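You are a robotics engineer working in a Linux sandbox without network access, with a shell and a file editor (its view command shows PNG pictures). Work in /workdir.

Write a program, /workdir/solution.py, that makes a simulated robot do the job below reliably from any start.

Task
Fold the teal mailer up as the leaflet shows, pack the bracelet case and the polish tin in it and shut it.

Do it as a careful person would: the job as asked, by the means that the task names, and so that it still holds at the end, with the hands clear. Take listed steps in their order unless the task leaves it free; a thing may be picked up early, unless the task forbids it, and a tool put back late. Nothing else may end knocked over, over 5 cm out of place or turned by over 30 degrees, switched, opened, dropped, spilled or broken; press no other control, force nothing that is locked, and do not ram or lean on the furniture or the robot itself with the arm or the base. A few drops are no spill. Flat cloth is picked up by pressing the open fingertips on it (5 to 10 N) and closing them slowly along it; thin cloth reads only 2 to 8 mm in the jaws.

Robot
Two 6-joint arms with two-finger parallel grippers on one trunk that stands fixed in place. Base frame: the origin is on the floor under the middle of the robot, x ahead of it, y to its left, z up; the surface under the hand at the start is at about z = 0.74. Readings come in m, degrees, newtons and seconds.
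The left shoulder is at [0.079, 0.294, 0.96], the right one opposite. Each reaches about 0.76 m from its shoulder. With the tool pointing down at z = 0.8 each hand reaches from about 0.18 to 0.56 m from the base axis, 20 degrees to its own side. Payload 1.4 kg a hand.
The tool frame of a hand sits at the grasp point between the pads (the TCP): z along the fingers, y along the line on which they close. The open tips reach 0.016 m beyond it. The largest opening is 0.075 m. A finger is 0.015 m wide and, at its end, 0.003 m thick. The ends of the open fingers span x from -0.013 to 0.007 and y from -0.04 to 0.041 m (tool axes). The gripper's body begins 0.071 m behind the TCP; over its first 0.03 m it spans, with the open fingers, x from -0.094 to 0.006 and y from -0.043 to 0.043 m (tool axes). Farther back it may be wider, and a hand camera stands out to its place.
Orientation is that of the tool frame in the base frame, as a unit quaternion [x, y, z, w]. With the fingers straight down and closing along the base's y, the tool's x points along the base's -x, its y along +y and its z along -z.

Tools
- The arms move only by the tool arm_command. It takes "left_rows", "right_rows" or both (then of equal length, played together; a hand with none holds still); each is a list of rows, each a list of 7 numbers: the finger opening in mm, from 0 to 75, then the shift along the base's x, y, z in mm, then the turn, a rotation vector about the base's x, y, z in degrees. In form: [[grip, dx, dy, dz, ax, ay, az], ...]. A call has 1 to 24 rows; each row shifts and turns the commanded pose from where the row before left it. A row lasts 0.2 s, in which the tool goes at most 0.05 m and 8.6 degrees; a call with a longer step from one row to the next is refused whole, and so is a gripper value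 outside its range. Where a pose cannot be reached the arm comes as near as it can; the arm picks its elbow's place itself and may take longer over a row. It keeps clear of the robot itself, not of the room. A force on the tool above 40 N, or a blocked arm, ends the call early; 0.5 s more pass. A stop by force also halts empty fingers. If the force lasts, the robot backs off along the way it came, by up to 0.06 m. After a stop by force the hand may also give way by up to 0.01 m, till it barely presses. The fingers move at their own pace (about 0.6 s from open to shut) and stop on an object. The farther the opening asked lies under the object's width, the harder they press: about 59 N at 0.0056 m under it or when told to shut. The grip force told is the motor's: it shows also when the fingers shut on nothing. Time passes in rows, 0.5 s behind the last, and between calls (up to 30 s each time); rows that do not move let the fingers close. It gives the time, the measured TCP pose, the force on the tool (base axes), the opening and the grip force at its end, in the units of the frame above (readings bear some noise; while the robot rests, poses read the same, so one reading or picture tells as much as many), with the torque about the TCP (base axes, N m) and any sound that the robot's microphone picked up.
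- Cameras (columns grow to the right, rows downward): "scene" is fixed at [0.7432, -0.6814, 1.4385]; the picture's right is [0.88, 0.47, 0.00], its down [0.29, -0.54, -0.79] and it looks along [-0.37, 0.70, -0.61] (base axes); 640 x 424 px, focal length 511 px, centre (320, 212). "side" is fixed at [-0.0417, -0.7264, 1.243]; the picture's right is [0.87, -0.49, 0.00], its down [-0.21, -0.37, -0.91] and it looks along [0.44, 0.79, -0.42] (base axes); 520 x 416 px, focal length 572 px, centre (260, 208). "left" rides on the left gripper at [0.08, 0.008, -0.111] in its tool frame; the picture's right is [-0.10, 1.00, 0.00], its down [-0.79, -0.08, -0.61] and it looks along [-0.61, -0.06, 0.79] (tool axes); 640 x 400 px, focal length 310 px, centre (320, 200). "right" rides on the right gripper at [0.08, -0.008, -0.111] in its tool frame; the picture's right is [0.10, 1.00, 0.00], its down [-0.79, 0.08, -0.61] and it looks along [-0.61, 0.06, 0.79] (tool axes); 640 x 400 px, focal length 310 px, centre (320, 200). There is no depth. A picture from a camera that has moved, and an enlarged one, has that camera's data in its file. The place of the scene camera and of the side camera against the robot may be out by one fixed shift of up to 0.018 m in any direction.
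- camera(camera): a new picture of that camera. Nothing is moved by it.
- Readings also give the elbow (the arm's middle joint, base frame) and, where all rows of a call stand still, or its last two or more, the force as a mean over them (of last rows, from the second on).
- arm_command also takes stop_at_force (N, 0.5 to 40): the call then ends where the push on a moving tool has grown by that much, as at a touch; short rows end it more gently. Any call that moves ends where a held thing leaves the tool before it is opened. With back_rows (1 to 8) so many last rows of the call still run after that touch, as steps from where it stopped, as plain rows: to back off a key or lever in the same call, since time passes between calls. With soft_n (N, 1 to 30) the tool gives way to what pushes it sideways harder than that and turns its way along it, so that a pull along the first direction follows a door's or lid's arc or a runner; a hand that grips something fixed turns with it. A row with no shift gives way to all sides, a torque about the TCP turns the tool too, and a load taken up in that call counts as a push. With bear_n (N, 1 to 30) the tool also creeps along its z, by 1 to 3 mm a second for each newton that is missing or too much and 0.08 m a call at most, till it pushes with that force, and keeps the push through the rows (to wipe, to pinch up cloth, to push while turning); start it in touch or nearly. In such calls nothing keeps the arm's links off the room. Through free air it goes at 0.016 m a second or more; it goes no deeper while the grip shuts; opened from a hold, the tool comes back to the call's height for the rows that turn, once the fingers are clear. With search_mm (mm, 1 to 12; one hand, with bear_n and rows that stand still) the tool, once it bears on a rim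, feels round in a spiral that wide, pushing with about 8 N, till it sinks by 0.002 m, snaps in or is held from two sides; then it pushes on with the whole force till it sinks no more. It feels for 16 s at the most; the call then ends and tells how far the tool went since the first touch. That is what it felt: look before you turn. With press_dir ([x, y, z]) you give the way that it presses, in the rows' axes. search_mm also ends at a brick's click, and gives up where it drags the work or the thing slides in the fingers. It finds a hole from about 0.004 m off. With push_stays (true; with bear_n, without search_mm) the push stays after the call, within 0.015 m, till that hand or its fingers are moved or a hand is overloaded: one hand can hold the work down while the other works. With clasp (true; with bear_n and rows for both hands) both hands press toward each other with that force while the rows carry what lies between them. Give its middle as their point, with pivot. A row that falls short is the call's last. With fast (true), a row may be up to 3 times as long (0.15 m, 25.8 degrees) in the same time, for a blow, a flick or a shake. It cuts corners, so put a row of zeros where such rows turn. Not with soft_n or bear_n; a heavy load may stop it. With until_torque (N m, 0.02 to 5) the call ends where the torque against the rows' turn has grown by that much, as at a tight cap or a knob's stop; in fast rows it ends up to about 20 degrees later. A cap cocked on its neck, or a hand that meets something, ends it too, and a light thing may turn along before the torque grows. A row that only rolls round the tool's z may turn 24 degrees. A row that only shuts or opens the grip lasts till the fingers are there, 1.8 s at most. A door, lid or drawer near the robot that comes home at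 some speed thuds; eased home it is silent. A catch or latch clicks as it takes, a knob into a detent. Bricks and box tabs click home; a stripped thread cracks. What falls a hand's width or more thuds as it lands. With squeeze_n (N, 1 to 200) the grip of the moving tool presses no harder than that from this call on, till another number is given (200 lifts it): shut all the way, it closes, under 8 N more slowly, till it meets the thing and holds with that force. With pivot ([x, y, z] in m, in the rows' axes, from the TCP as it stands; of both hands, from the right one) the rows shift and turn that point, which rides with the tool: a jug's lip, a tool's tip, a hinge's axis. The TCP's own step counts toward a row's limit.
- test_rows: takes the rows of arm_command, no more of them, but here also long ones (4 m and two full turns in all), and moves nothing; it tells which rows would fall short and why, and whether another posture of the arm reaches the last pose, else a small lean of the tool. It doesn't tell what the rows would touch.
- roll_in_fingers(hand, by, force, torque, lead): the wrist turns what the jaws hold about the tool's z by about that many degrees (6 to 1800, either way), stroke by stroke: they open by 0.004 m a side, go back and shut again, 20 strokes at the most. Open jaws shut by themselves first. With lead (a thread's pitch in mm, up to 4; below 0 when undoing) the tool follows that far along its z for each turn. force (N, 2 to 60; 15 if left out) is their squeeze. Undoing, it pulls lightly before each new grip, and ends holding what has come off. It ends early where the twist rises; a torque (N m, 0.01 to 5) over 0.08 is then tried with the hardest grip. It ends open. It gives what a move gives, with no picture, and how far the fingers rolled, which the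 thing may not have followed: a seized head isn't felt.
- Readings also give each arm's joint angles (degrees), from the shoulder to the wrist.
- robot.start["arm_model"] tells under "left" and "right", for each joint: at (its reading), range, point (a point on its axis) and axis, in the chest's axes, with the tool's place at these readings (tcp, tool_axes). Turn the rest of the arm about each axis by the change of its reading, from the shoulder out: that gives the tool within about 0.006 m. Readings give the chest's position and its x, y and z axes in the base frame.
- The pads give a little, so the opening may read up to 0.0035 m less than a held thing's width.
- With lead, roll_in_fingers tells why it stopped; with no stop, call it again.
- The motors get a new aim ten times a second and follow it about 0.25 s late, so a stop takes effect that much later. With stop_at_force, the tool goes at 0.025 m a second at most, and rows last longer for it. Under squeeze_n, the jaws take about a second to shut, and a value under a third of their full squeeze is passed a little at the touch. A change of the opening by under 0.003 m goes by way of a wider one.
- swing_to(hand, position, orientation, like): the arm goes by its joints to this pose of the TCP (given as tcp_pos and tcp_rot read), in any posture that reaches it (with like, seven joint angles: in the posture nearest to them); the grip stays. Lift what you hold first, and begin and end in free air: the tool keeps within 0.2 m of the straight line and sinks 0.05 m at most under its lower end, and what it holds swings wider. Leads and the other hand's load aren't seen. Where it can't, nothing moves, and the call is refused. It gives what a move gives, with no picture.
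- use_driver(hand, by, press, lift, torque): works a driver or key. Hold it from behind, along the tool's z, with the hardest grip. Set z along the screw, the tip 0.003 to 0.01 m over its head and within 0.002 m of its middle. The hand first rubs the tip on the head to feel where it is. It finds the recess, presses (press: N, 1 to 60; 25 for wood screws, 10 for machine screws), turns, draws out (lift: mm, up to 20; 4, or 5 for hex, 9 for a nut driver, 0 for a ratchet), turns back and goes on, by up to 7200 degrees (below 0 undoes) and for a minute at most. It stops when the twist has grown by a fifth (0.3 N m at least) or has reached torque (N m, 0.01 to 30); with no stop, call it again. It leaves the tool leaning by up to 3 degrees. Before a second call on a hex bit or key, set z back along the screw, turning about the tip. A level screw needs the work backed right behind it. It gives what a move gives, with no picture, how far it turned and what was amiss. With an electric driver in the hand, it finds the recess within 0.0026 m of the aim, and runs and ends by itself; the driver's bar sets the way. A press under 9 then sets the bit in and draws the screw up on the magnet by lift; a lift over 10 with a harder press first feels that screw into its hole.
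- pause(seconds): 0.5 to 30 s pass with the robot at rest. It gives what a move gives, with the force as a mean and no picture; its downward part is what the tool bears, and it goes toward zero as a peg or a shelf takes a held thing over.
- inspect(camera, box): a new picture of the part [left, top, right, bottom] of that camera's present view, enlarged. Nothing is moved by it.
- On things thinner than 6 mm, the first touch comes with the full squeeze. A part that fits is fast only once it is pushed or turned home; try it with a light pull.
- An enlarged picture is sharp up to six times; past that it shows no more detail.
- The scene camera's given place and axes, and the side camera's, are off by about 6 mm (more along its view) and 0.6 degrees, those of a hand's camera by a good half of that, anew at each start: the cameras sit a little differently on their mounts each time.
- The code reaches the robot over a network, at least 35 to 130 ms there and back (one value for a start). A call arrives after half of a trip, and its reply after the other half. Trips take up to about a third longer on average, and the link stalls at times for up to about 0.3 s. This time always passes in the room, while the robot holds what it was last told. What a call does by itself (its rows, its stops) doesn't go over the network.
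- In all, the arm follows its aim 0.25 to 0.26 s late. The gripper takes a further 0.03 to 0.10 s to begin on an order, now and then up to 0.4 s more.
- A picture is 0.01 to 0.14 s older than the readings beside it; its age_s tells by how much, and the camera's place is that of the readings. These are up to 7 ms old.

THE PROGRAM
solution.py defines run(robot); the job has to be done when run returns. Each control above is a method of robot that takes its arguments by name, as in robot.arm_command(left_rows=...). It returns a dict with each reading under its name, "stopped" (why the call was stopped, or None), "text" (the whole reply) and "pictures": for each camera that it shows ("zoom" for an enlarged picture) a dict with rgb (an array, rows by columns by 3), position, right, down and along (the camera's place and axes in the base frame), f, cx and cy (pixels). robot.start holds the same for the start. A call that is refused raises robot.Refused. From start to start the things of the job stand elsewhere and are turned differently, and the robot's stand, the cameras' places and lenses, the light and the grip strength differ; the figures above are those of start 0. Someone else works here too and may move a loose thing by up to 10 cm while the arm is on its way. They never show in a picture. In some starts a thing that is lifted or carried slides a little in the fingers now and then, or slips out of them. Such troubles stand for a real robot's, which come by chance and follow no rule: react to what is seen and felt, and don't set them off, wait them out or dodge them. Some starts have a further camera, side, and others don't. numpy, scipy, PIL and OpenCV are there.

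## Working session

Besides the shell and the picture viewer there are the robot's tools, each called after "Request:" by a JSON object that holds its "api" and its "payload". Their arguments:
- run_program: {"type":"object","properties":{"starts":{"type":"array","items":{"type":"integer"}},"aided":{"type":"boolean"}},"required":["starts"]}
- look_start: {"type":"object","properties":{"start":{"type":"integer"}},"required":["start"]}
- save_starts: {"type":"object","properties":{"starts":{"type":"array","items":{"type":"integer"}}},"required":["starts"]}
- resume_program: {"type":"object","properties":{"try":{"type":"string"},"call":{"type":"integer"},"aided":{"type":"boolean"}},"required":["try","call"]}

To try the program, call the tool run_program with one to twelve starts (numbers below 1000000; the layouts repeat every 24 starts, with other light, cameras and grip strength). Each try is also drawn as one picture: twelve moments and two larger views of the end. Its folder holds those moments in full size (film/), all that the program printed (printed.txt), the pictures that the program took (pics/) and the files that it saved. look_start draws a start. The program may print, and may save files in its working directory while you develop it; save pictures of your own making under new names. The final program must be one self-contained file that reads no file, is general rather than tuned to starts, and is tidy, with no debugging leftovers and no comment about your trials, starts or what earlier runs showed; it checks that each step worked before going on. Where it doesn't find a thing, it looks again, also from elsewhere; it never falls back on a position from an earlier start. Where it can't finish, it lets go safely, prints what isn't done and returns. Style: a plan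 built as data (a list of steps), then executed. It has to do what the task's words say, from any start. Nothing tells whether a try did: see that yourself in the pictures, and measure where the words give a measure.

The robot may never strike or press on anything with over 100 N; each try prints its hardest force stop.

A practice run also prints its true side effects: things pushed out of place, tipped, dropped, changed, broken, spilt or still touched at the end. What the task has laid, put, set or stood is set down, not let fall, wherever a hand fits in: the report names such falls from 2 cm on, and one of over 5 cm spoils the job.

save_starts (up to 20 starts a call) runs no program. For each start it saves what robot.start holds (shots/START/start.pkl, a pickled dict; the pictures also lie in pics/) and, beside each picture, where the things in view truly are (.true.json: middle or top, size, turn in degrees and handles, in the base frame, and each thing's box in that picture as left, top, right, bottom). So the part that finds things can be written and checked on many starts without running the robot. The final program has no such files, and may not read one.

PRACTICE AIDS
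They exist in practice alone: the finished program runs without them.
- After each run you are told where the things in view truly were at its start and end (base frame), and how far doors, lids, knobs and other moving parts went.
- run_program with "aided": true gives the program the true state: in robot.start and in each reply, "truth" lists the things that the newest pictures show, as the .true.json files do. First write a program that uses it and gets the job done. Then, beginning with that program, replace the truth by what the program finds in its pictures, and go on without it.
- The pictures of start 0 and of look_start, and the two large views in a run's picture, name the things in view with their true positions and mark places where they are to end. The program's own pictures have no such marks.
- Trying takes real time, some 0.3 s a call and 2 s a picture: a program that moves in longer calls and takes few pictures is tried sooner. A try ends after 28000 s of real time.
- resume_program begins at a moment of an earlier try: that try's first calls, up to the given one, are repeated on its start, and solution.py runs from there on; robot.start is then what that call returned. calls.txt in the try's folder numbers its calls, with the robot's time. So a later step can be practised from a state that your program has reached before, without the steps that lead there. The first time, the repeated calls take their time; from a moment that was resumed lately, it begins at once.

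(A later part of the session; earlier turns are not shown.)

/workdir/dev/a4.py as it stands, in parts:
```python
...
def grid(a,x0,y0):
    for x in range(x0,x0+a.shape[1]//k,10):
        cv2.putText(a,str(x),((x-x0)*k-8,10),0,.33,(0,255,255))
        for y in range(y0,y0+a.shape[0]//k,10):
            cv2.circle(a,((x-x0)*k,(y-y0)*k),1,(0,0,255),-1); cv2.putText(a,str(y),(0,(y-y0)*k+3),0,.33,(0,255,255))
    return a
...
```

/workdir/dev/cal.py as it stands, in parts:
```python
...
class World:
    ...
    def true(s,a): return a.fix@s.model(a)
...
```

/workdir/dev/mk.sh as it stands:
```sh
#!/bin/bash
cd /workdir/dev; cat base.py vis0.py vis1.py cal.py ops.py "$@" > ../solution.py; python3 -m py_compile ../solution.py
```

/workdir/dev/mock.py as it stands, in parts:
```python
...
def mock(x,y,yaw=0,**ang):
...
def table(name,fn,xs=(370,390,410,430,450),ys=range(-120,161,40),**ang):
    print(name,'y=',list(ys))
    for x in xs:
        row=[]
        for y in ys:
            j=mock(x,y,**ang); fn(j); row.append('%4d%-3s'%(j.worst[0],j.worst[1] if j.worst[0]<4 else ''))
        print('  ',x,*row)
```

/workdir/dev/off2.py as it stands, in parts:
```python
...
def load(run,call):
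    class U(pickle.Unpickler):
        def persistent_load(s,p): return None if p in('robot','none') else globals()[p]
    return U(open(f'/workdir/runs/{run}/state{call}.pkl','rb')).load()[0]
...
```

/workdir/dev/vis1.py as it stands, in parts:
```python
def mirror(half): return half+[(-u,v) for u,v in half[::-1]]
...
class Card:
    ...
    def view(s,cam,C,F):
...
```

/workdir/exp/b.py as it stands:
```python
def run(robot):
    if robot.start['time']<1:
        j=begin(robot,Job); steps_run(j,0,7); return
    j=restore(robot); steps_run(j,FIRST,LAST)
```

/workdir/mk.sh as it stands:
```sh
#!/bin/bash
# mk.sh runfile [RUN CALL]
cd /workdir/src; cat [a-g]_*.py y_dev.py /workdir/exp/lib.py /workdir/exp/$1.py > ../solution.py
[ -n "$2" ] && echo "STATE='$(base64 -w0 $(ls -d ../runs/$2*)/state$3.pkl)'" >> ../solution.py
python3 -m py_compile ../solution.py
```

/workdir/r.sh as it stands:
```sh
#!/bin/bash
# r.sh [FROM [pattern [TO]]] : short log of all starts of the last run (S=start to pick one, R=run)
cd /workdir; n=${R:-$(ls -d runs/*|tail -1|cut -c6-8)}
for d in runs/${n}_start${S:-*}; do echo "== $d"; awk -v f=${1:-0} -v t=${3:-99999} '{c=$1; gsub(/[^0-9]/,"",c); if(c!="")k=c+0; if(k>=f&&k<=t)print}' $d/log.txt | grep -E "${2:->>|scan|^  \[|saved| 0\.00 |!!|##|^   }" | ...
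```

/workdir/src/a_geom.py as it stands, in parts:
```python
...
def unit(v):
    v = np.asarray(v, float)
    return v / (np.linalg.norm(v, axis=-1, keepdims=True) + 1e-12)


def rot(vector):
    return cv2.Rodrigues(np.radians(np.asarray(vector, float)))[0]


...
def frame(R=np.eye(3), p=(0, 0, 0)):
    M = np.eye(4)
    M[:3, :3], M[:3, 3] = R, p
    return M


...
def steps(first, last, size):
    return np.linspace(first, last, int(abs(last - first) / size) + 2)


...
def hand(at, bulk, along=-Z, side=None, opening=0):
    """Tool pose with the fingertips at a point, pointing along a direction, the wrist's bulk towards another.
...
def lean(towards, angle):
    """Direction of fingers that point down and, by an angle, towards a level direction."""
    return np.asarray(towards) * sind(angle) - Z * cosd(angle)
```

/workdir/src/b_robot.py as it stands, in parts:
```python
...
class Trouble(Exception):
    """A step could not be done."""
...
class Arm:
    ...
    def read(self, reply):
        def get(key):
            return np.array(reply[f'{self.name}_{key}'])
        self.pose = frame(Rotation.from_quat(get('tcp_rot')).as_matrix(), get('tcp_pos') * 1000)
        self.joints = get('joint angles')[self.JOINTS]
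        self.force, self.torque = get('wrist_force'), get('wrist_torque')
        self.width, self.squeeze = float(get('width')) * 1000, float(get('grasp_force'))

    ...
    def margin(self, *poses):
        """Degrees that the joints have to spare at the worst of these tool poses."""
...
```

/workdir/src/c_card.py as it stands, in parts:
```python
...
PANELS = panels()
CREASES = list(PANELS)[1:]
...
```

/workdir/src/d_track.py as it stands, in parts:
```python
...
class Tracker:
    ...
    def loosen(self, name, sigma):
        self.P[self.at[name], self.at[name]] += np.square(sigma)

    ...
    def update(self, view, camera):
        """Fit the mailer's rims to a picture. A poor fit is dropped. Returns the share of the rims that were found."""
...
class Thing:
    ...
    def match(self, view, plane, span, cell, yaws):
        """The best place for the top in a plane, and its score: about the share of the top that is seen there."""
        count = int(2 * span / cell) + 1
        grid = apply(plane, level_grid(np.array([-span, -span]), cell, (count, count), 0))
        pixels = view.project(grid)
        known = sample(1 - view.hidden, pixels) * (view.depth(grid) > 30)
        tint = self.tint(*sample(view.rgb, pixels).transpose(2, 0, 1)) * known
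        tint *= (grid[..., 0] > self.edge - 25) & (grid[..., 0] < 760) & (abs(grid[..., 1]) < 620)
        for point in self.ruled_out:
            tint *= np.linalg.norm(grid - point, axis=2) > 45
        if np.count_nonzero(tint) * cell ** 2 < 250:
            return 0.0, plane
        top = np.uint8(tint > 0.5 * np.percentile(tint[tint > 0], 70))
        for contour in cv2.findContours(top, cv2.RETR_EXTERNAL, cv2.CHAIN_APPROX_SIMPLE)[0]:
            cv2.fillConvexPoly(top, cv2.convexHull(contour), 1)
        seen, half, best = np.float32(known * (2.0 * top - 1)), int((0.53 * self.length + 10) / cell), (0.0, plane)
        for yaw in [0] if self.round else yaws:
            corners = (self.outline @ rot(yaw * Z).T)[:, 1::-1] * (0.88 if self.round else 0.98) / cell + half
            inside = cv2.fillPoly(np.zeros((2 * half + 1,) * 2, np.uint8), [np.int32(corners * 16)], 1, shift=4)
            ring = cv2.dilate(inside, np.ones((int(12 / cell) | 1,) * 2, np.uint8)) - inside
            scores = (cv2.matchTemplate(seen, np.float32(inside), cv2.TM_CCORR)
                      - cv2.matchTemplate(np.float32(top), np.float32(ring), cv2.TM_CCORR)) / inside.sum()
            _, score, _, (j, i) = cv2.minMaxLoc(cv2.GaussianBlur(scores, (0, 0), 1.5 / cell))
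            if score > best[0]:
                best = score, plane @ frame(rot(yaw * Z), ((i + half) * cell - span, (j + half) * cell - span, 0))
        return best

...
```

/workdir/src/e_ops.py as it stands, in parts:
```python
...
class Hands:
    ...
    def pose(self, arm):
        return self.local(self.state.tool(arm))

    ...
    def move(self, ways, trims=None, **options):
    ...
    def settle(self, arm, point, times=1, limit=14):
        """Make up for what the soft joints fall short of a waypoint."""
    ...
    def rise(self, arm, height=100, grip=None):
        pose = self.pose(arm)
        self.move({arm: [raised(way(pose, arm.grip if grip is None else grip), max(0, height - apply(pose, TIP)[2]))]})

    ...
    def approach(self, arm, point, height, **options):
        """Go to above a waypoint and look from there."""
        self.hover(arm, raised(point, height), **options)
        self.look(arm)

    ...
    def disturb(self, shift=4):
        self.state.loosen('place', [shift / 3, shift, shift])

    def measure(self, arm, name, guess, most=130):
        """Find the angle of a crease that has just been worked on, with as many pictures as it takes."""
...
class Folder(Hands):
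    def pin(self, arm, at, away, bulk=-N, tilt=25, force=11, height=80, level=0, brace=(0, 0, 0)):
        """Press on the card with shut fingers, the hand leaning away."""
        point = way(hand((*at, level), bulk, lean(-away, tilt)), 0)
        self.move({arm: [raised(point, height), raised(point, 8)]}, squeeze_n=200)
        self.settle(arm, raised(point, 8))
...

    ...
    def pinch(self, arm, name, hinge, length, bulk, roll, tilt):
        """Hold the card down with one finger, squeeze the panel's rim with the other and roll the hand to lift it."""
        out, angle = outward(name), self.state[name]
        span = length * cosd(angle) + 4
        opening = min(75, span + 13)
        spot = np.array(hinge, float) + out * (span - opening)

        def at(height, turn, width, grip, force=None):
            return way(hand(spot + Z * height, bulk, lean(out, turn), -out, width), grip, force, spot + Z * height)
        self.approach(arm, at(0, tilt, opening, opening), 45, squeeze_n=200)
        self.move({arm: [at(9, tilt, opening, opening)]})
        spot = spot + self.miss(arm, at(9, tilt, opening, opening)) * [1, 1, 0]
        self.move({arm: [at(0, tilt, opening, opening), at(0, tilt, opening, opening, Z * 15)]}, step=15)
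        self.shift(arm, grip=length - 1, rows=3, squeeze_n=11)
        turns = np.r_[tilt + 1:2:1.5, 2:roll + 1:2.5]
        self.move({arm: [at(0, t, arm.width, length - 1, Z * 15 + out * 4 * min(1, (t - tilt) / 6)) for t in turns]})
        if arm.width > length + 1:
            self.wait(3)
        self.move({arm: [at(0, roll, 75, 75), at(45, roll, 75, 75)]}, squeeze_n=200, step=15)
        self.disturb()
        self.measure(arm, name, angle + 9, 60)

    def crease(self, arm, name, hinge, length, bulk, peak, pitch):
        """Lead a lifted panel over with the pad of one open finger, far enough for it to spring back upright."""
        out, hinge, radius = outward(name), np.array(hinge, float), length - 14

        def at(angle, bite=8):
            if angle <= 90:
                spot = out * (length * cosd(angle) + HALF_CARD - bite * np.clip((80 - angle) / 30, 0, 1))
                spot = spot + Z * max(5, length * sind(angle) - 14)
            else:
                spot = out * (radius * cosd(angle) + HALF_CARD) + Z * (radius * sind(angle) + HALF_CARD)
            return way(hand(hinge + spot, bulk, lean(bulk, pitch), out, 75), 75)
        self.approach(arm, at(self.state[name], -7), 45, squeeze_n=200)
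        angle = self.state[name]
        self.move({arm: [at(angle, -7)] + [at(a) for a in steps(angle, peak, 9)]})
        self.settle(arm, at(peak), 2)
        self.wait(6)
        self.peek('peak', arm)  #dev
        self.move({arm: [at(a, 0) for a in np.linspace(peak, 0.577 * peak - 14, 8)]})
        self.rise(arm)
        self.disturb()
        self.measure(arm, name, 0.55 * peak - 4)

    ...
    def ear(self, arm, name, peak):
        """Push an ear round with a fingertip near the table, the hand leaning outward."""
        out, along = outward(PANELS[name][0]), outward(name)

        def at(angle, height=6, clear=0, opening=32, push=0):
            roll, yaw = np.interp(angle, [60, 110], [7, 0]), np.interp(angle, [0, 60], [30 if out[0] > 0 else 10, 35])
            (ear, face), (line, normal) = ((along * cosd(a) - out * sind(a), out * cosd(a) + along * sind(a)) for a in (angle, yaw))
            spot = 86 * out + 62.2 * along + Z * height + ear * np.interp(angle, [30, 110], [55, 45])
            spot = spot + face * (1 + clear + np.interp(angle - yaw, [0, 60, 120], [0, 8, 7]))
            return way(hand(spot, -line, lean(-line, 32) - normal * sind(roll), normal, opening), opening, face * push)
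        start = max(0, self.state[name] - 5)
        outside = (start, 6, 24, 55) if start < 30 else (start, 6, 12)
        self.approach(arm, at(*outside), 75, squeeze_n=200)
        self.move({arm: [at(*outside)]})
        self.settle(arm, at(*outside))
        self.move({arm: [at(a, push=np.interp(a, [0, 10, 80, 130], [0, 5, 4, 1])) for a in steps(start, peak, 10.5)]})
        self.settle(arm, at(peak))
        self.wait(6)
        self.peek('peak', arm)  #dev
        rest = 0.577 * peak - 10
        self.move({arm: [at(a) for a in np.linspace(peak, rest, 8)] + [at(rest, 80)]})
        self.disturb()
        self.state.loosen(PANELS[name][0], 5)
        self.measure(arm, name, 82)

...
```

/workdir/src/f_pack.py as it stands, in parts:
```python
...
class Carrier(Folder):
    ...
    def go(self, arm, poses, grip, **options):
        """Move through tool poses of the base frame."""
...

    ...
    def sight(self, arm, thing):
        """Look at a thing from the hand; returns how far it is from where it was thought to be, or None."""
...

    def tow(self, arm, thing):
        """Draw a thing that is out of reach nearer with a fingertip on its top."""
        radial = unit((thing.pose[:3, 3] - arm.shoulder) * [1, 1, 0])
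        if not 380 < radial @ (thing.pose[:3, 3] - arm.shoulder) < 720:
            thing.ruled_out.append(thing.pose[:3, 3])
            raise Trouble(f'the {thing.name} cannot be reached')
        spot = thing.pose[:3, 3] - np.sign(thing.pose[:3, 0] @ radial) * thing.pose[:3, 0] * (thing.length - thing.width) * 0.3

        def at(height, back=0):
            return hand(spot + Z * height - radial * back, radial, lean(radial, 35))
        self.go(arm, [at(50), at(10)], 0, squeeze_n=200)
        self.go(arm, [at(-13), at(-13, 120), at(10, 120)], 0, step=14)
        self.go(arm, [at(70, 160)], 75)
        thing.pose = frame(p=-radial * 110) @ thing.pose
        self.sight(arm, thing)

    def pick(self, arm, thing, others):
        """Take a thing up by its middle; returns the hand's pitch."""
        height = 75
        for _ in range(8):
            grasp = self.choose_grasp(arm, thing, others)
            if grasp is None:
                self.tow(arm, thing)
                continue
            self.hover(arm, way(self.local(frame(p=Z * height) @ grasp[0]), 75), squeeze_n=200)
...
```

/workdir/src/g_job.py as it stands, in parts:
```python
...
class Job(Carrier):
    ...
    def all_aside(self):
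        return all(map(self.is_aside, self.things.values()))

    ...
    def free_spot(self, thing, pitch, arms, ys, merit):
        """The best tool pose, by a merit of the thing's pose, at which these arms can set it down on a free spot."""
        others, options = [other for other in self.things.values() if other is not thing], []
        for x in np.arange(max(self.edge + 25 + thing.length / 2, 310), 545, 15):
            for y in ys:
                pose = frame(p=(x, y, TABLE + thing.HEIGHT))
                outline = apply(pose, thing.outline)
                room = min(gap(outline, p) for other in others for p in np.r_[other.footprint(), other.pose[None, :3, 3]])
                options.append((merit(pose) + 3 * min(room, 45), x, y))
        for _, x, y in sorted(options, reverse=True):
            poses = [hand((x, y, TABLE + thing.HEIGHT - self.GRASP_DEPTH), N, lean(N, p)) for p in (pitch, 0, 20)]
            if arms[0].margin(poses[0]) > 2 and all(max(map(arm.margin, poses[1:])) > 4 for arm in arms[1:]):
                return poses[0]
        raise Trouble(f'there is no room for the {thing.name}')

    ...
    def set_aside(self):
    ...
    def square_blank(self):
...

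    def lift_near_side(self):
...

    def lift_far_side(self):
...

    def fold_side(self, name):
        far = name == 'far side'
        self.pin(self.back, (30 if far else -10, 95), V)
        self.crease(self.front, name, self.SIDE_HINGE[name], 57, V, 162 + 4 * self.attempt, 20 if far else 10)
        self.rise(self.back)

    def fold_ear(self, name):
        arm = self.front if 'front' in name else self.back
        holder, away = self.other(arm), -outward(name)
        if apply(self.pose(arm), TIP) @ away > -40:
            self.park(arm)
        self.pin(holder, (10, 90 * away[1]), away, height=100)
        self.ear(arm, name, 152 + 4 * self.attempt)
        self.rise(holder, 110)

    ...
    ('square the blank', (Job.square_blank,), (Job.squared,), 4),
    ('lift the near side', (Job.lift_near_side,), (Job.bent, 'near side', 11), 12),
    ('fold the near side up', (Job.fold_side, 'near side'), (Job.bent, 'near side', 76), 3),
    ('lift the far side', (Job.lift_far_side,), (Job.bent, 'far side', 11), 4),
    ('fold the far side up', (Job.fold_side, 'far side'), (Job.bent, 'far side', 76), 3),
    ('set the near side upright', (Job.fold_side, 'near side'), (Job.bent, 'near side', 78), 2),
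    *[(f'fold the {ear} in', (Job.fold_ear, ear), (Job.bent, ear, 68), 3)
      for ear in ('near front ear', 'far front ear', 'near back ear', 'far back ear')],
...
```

View /workdir/pics/m.png

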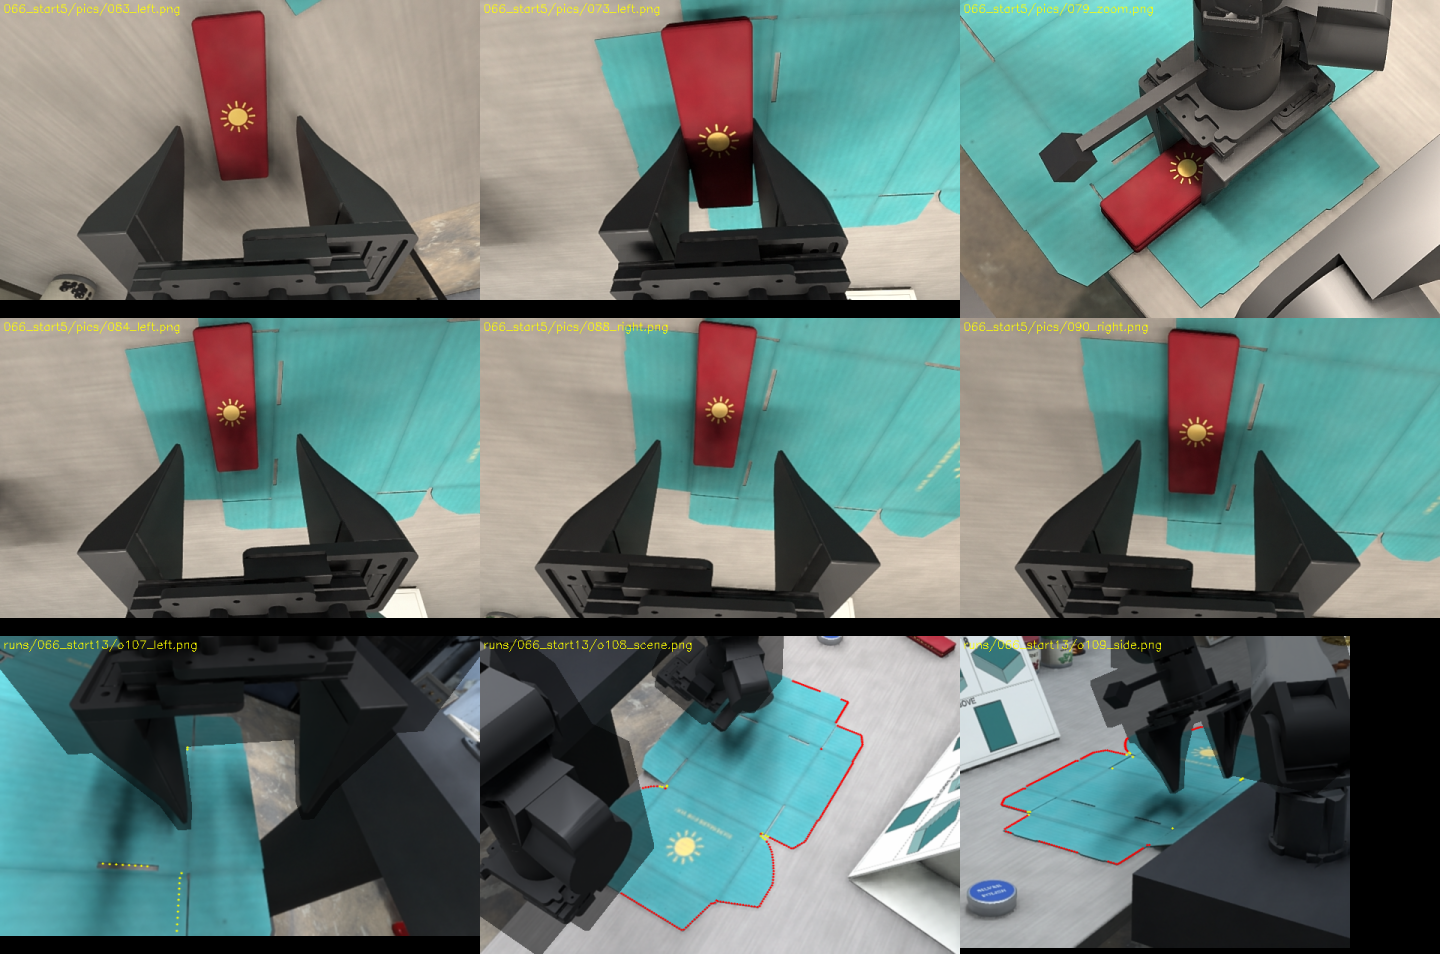

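```bash
cd /workdir; python3 - <<'Q'
s=open('src/d_track.py').read()
s=s.replace("""        top = np.uint8(tint > 0.5 * np.percentile(tint[tint > 0], 70))
""","""        shaded = np.linalg.norm(grid - view.pose[:3, 3], axis=2) < 290
        top = np.uint8(tint > np.where(shaded, 0.1, 0.5) * np.percentile(tint[tint > 0], 70))
""")
open('src/d_track.py','w').write(s)
s=open('src/f_pack.py').read()
i=s.index("    def tow("); k=s.index("    def pick(")
s=s[:i]+'''    def tow(self, arm, thing):
        """Draw a thing that is too far or too near to a better place with a fingertip on its top."""
        offset = (thing.pose[:3, 3] - arm.shoulder) * [1, 1, 0]
        radial, far = unit(offset), np.linalg.norm(offset) > 380
        heading, length = radial * (-120 if far else 85), thing.pose[:3, 0]
        spot = thing.pose[:3, 3] + np.sign(length @ heading) * length * (thing.length - thing.width) * 0.3

        def at(height, part=0):
            return hand(spot + Z * height + heading * part, radial, lean(radial, 35 if far else -10))
        if arm.margin(at(0)) < -15:
            thing.ruled_out.append(thing.pose[:3, 3])
            raise Trouble(f'the {thing.name} cannot be reached')
        self.go(arm, [at(50), at(10)], 0, squeeze_n=200)
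        self.go(arm, [at(-13), at(-13, 1), at(10, 1)], 0, step=14)
        self.go(arm, [at(80, 1.3)], 75)
        thing.pose = frame(p=heading * 0.9) @ thing.pose
        self.sight(arm, thing)

'''+s[k:]
open('src/f_pack.py','w').write(s)
s=open('src/e_ops.py').read()
s=s.replace("""        self.approach(arm, at(self.state[name], -7), 45, squeeze_n=200)
        angle = self.state[name]
        self.move({arm: [at(angle, -7)] + [at(a) for a in steps(angle, peak, 9)]})
""","""        angle = max(10, self.state[name] - 18)
        self.approach(arm, at(angle, -7), 50, squeeze_n=200)
        self.move({arm: [at(angle, -7)]})
        self.settle(arm, at(angle, -7))
        self.move({arm: [at(a) for a in steps(angle, peak, 9)]})
""")
s=s.replace("""        self.disturb()
        self.measure(arm, name, 0.55 * peak - 4)
""","""        self.disturb()
        self.measure(arm, name, 0.55 * peak - 4)
        for ear in (child for child in CREASES if PANELS[child][0] == name):
            self.state.loosen(ear, 5)
""")
s=s.replace("start = max(0, self.state[name] - 5)","start = self.state[name] - 4")
open('src/e_ops.py','w').write(s)
s=open('src/g_job.py').read()
i=s.index("    def fold_side(self"); k=s.index("    def fold_ear(")
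s=s[:i]+'''    def fold_side(self, name):
        far = name == 'far side'
        if self.state[name] < 11:
            return self.lift_far_side() if far else self.lift_near_side()
        self.pin(self.back, (30 if far else -10, 95), V)
        self.crease(self.front, name, self.SIDE_HINGE[name], 57, V, 170 if self.state[name] > 60 else 160, 20 if far else 10)
        self.rise(self.back)

'''+s[k:]
s=s.replace("""    ('lift the near side', (Job.lift_near_side,), (Job.bent, 'near side', 11), 12),
    ('fold the near side up', (Job.fold_side, 'near side'), (Job.bent, 'near side', 76), 3),
    ('lift the far side', (Job.lift_far_side,), (Job.bent, 'far side', 11), 4),
    ('fold the far side up', (Job.fold_side, 'far side'), (Job.bent, 'far side', 76), 3),
    ('set the near side upright', (Job.fold_side, 'near side'), (Job.bent, 'near side', 78), 2),
""","""    ('fold the near side up', (Job.fold_side, 'near side'), (Job.bent, 'near side', 74), 15),
    ('fold the far side up', (Job.fold_side, 'far side'), (Job.bent, 'far side', 74), 7),
    ('set the near side upright', (Job.fold_side, 'near side'), (Job.bent, 'near side', 74), 2),
""")
open('src/g_job.py','w').write(s)
Q
cat dev/t_items.py | head -50; cat dev/mock.py | head -40
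```

```text
exec(open('/workdir/dev/mock.py').read()); import json
EDGE=[275,270,304,304,304,233,350,312,279,312,283,275,245,262,254,300,245,241,220,207,283,250,190,258]
for k in range(24):
    class R: start=pickle.load(open(f'/workdir/shots/{k}/start.pkl','rb'))
    T={}
    for f in glob.glob(f'/workdir/shots/{k}/pics/*.true.json'):
        d=json.load(open(f)); d=d['things'] if isinstance(d,dict) else d; T.update({x['name']:x for x in d})
    st=Tracker(Link(R)); tb=Table(); out=[]; V_={c:View(p) for c,p in R.start['pictures'].items()}
    M=np.array(T['teal mailer']['centre'][:2])*1000; yaw=T['teal mailer']['yaw']; st.mirror[1,1]=-1 if abs(yaw)<90 else 1; st.expect('place',[(yaw+90)%180-90,*M],1)
    for c,v in V_.items():
        if not st.update(v,c): out.append('-'+c); continue
        st.prepare(v,c); n=len(tb.edges); tb.add(v,M[0]); out.append('%s %+d/%d'%(c[:2],tb.edges[-1][0]-EDGE[k],tb.edges[-1][1]) if len(tb.edges)>n else c[:2]+'?')
        for t in(Thing('bracelet case',125,42,red_tint),Thing('polish tin',52,52,blue_tint)):
            s,pose=t.spot(v)
            if s>.3: out.append('%s%.1f/%d'%(t.name[0].upper(),s,np.linalg.norm(pose[:2,3]-np.array(T[t.name]['centre'][:2])*1000)))
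    print(k,'edge %+d'%(tb.edge()-EDGE[k]) if tb.edges else 'NONE','|',*out)
import pickle,glob,os,sys
for f in sorted(glob.glob('/workdir/src/[a-g]_*.py')): exec(open(f).read())
np.set_printoptions(precision=0,suppress=True,linewidth=200); log=lambda *a:0
START=pickle.load(open('/workdir/shots/0/start.pkl','rb'))
LO,HI=Arm.EASY_RANGE
class Mock:
    start=START
def mock(x,y,yaw=0,**ang):
    j=Job(Mock()); j.state.expect('place',[yaw,x,y],1); j.worst=(99,''); j.edge=x-90; j.trace=[]
    for k,v in ang.items(): j.state.expect(k.replace('_',' '),v,1)
    j.peek_thing=j.peek_scan=j.look=j.survey=j.peek=j.wait=j.settle=j.measure=j.sight=j.check_hold=lambda *a,**k:1
    j.slid=lambda *a:np.zeros(3)
    def follow(ways,**k):
        for arm,pts in ways.items():
            for pose,g in pts[::max(1,len(pts)//4)]+pts[-1:]:
                q,ok=arm.solve(pose,arm.joints); m=np.minimum(q-LO,HI-q); tip=apply(pose,TIP)
                w=(m.min(),'%s%d'%(arm.name[0],m.argmin()+1)) if ok else (-99,arm.name[0]+'X')
                if pose[0,3]<235 and abs(tip[1])<200: w=min(w,((pose[0,3]-235)/3,arm.name[0]+'b'))
                j.trace.append((arm.name[0],apply(j.local(pose),TIP),j.local(pose)[:3,2]*100,round(g),round(w[0]),w[1]))
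                j.worst=min(j.worst,w); arm.command=arm.pose=pose; arm.grip=g; arm.width=max(g,1.5)
                if ok: arm.joints=q
    j.link.follow=follow
    return j
def table(name,fn,xs=(370,390,410,430,450),ys=range(-120,161,40),**ang):
    print(name,'y=',list(ys))
    for x in xs:
        row=[]
        for y in ys:
            j=mock(x,y,**ang); fn(j); row.append('%4d%-3s'%(j.worst[0],j.worst[1] if j.worst[0]<4 else ''))
        print('  ',x,*row)
```

```bash
cd /workdir; cat > dev/m4.py <<'Q'
exec(open('/workdir/dev/mock.py').read()); import json
EDGE=[250,300,250,300,300,250,350,300,300,300,200,300,250,250,250,300,250,250,160,200,300,200,168,250]
for k in map(int,sys.argv[1:]) if sys.argv[1:] else range(24):
    T={}
    for f in glob.glob(f'/workdir/shots/{k}/pics/*.true.json'):
        d=json.load(open(f)); d=d['things'] if isinstance(d,dict) else d; T.update({x['name']:x for x in d})
    M=np.array(T['teal mailer']['centre'][:2])*1000; yaw=T['teal mailer']['yaw']; m=-1 if abs(yaw)<90 else 1
    j=mock(*M,(yaw+90)%180-90); j.state.mirror[1,1]=m; j.edge=EDGE[k]; j.back,j.front=(j.link.arms[n] for n in('right','left')[::m])
    j.table.bare[:]=(j.table.grid[...,0]>j.edge)&(j.table.grid[...,0]<j.edge+350); j.find=lambda t:0; ev=[]
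    for n,t in j.things.items(): t.pose=frame(rot(Z*T[n]['yaw']),(*np.array(T[n]['centre'][:2])*1000,757)); ev.append('%s%s/%d'%(n[0],t.pose[:2,3].round(),T[n]['yaw']%180))
    tow=j.tow; j.tow=lambda a,t:(ev.append('TOW'),tow(a,t))
    sd=j.set_down
    def f(a,t,g,*r): sd(a,t,g,*r); ev.append('%s>%s'%(t.name[0],t.pose[:2,3].round()))
    j.set_down=f; n=0
    try:
        while not j.all_aside() and n<3: j.set_aside(); n+=1
        w=j.worst; j.worst=(99,''); j.square_blank()
    except Trouble as e: ev.append('!!'+str(e)); w=j.worst
    print(k,m,M.round(),*ev,'n',n,'%d%s'%w,'%d%s'%j.worst)
Q
python3 dev/m4.py | sed 's/\. */ /g; s/  */ /g; s/ \]/]/g; s/\[ /[/g'
```

```text
0 1 [433 14] b[419 403]/59 p[448 -279]/146 p>[325 0] p>[475 355] n 1 14l4 18r4
1 1 [475 -143] b[651 157]/111 p[382 -392]/131 TOW b>[387 355] p>[351 0] p>[396 435] n 1 15l3 5l3
2 1 [498 6] b[462 305]/80 p[323 -316]/31 b>[398 355] p>[340 0] p>[385 435] n 1 15r3 18r4
3 1 [488 -144] b[516 311]/123 p[368 -356]/109 b>[388 355] p>[351 0] p>[396 435] n 1 16l4 13l3
4 1 [482 81] b[533 311]/32 p[366 -295]/25 b>[387 355] p>[351 0] p>[396 435] n 1 15l3 18r4
5 -1 [370 46] b[614 385]/66 p[549 -308]/100 p>[385 -355] TOW b>[338 -60] b>[398 -455] n 1 13r4 14l3
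6 1 [503 14] b[576 343]/15 p[442 -440]/3 p>[401 40] p>[401 355] n 1 0r3 15l3
7 1 [482 -27] b[528 293]/143 p[570 -374]/56 b>[388 355] p>[351 -0] p>[396 435] n 1 8l3 18r4
8 1 [421 46] b[548 357]/178 p[363 -313]/94 p>[351 -40] p>[396 355] n 1 13l4 18r4
9 -1 [504 -74] b[656 294]/42 p[496 -424]/122 TOW b>[387 -0] b>[388 -335] n 1 16r4 18r4
10 1 [444 77] b[458 427]/170 p[344 -245]/114 p>[340 0] p>[355 355] n 1 18r4 18r4
11 1 [440 57] b[532 421]/91 p[422 -312]/89 p>[351 0] p>[396 355] n 1 18r4 18r4
12 -1 [465 -106] b[559 333]/59 p[396 -386]/97 b>[337 0] b>[532 -355] n 1 -99rX 9l3
13 1 [457 171] b[523 462]/159 p[417 -217]/29 p>[340 0] p>[355 375] n 1 18r4 18r4
14 1 [472 66] b[441 301]/9 p[437 -324]/107 b>[398 355] p>[340 0] p>[385 435] n 1 18r4 16r3
15 -1 [464 -172] b[431 302]/164 p[495 -390]/44 b>[388 0] b>[388 -455] n 1 16r4 18r4
16 1 [415 28] b[403 366]/20 p[492 -329]/142 p>[340 -40] p>[385 435] n 1 15l4 10r3
17 1 [461 -88] b[386 277]/92 p[333 -488]/1 b>[398 355] p>[340 0] p>[385 435] n 1 18r4 18r4
18 1 [340 120] b[352 353]/166 p[365 -271]/2 p>[340 0] p>[385 435] n 1 18r4 10l3
19 -1 [336 -18] b[529 441]/132 p[295 -328]/140 b>[325 80] b>[430 -355] n 1 2l3 6l3
20 1 [469 75] b[567 364]/168 p[384 -290]/31 p>[351 0] p>[396 355] n 1 18r4 18r4
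21 1 [383 -30] b[354 333]/173 p[476 -294]/5 p>[325 40] p>[385 415] n 1 18r4 18r4
22 1 [390 -61] b[285 264]/65 p[242 -418]/7 TOW b>[385 355] p>[340 40] p>[385 435] n 1 3r3 17r3
23 1 [421 -35] b[535 297]/48 p[511 -408]/36 b>[398 355] p>[325 0] p>[385 435] n 1 5r3 13r3
```

```bash
cd /workdir; python3 - <<'Q'
s=open('src/g_job.py').read()
s=s.replace("if arms[0].margin(poses[0]) > 2 and all(","if arms[0].margin(poses[0], frame(p=Z * 70) @ poses[0]) > 2 and all(")
open('src/g_job.py','w').write(s)
Q
python3 dev/m4.py 12 6 19 | sed 's/\. */ /g; s/  */ /g'; sed -i 's/steps_run(j,0,7)/steps_run(j,0,99)/' exp/b.py; ./mk.sh b; nproc
```

```text
12 -1 [ 465 -106 ] b[559 333 ]/59 p[ 396 -386 ]/97 b>[337 0 ] b>[ 502 -455 ] n 1 -7r3 9l3
6 1 [503 14 ] b[576 343 ]/15 p[ 442 -440 ]/3 p>[401 -60 ] p>[401 355 ] n 1 11l4 15l3
19 -1 [336 -18 ] b[529 441 ]/132 p[ 295 -328 ]/140 b>[325 80 ] b>[ 430 -355 ] n 1 2l3 6l3
2
```

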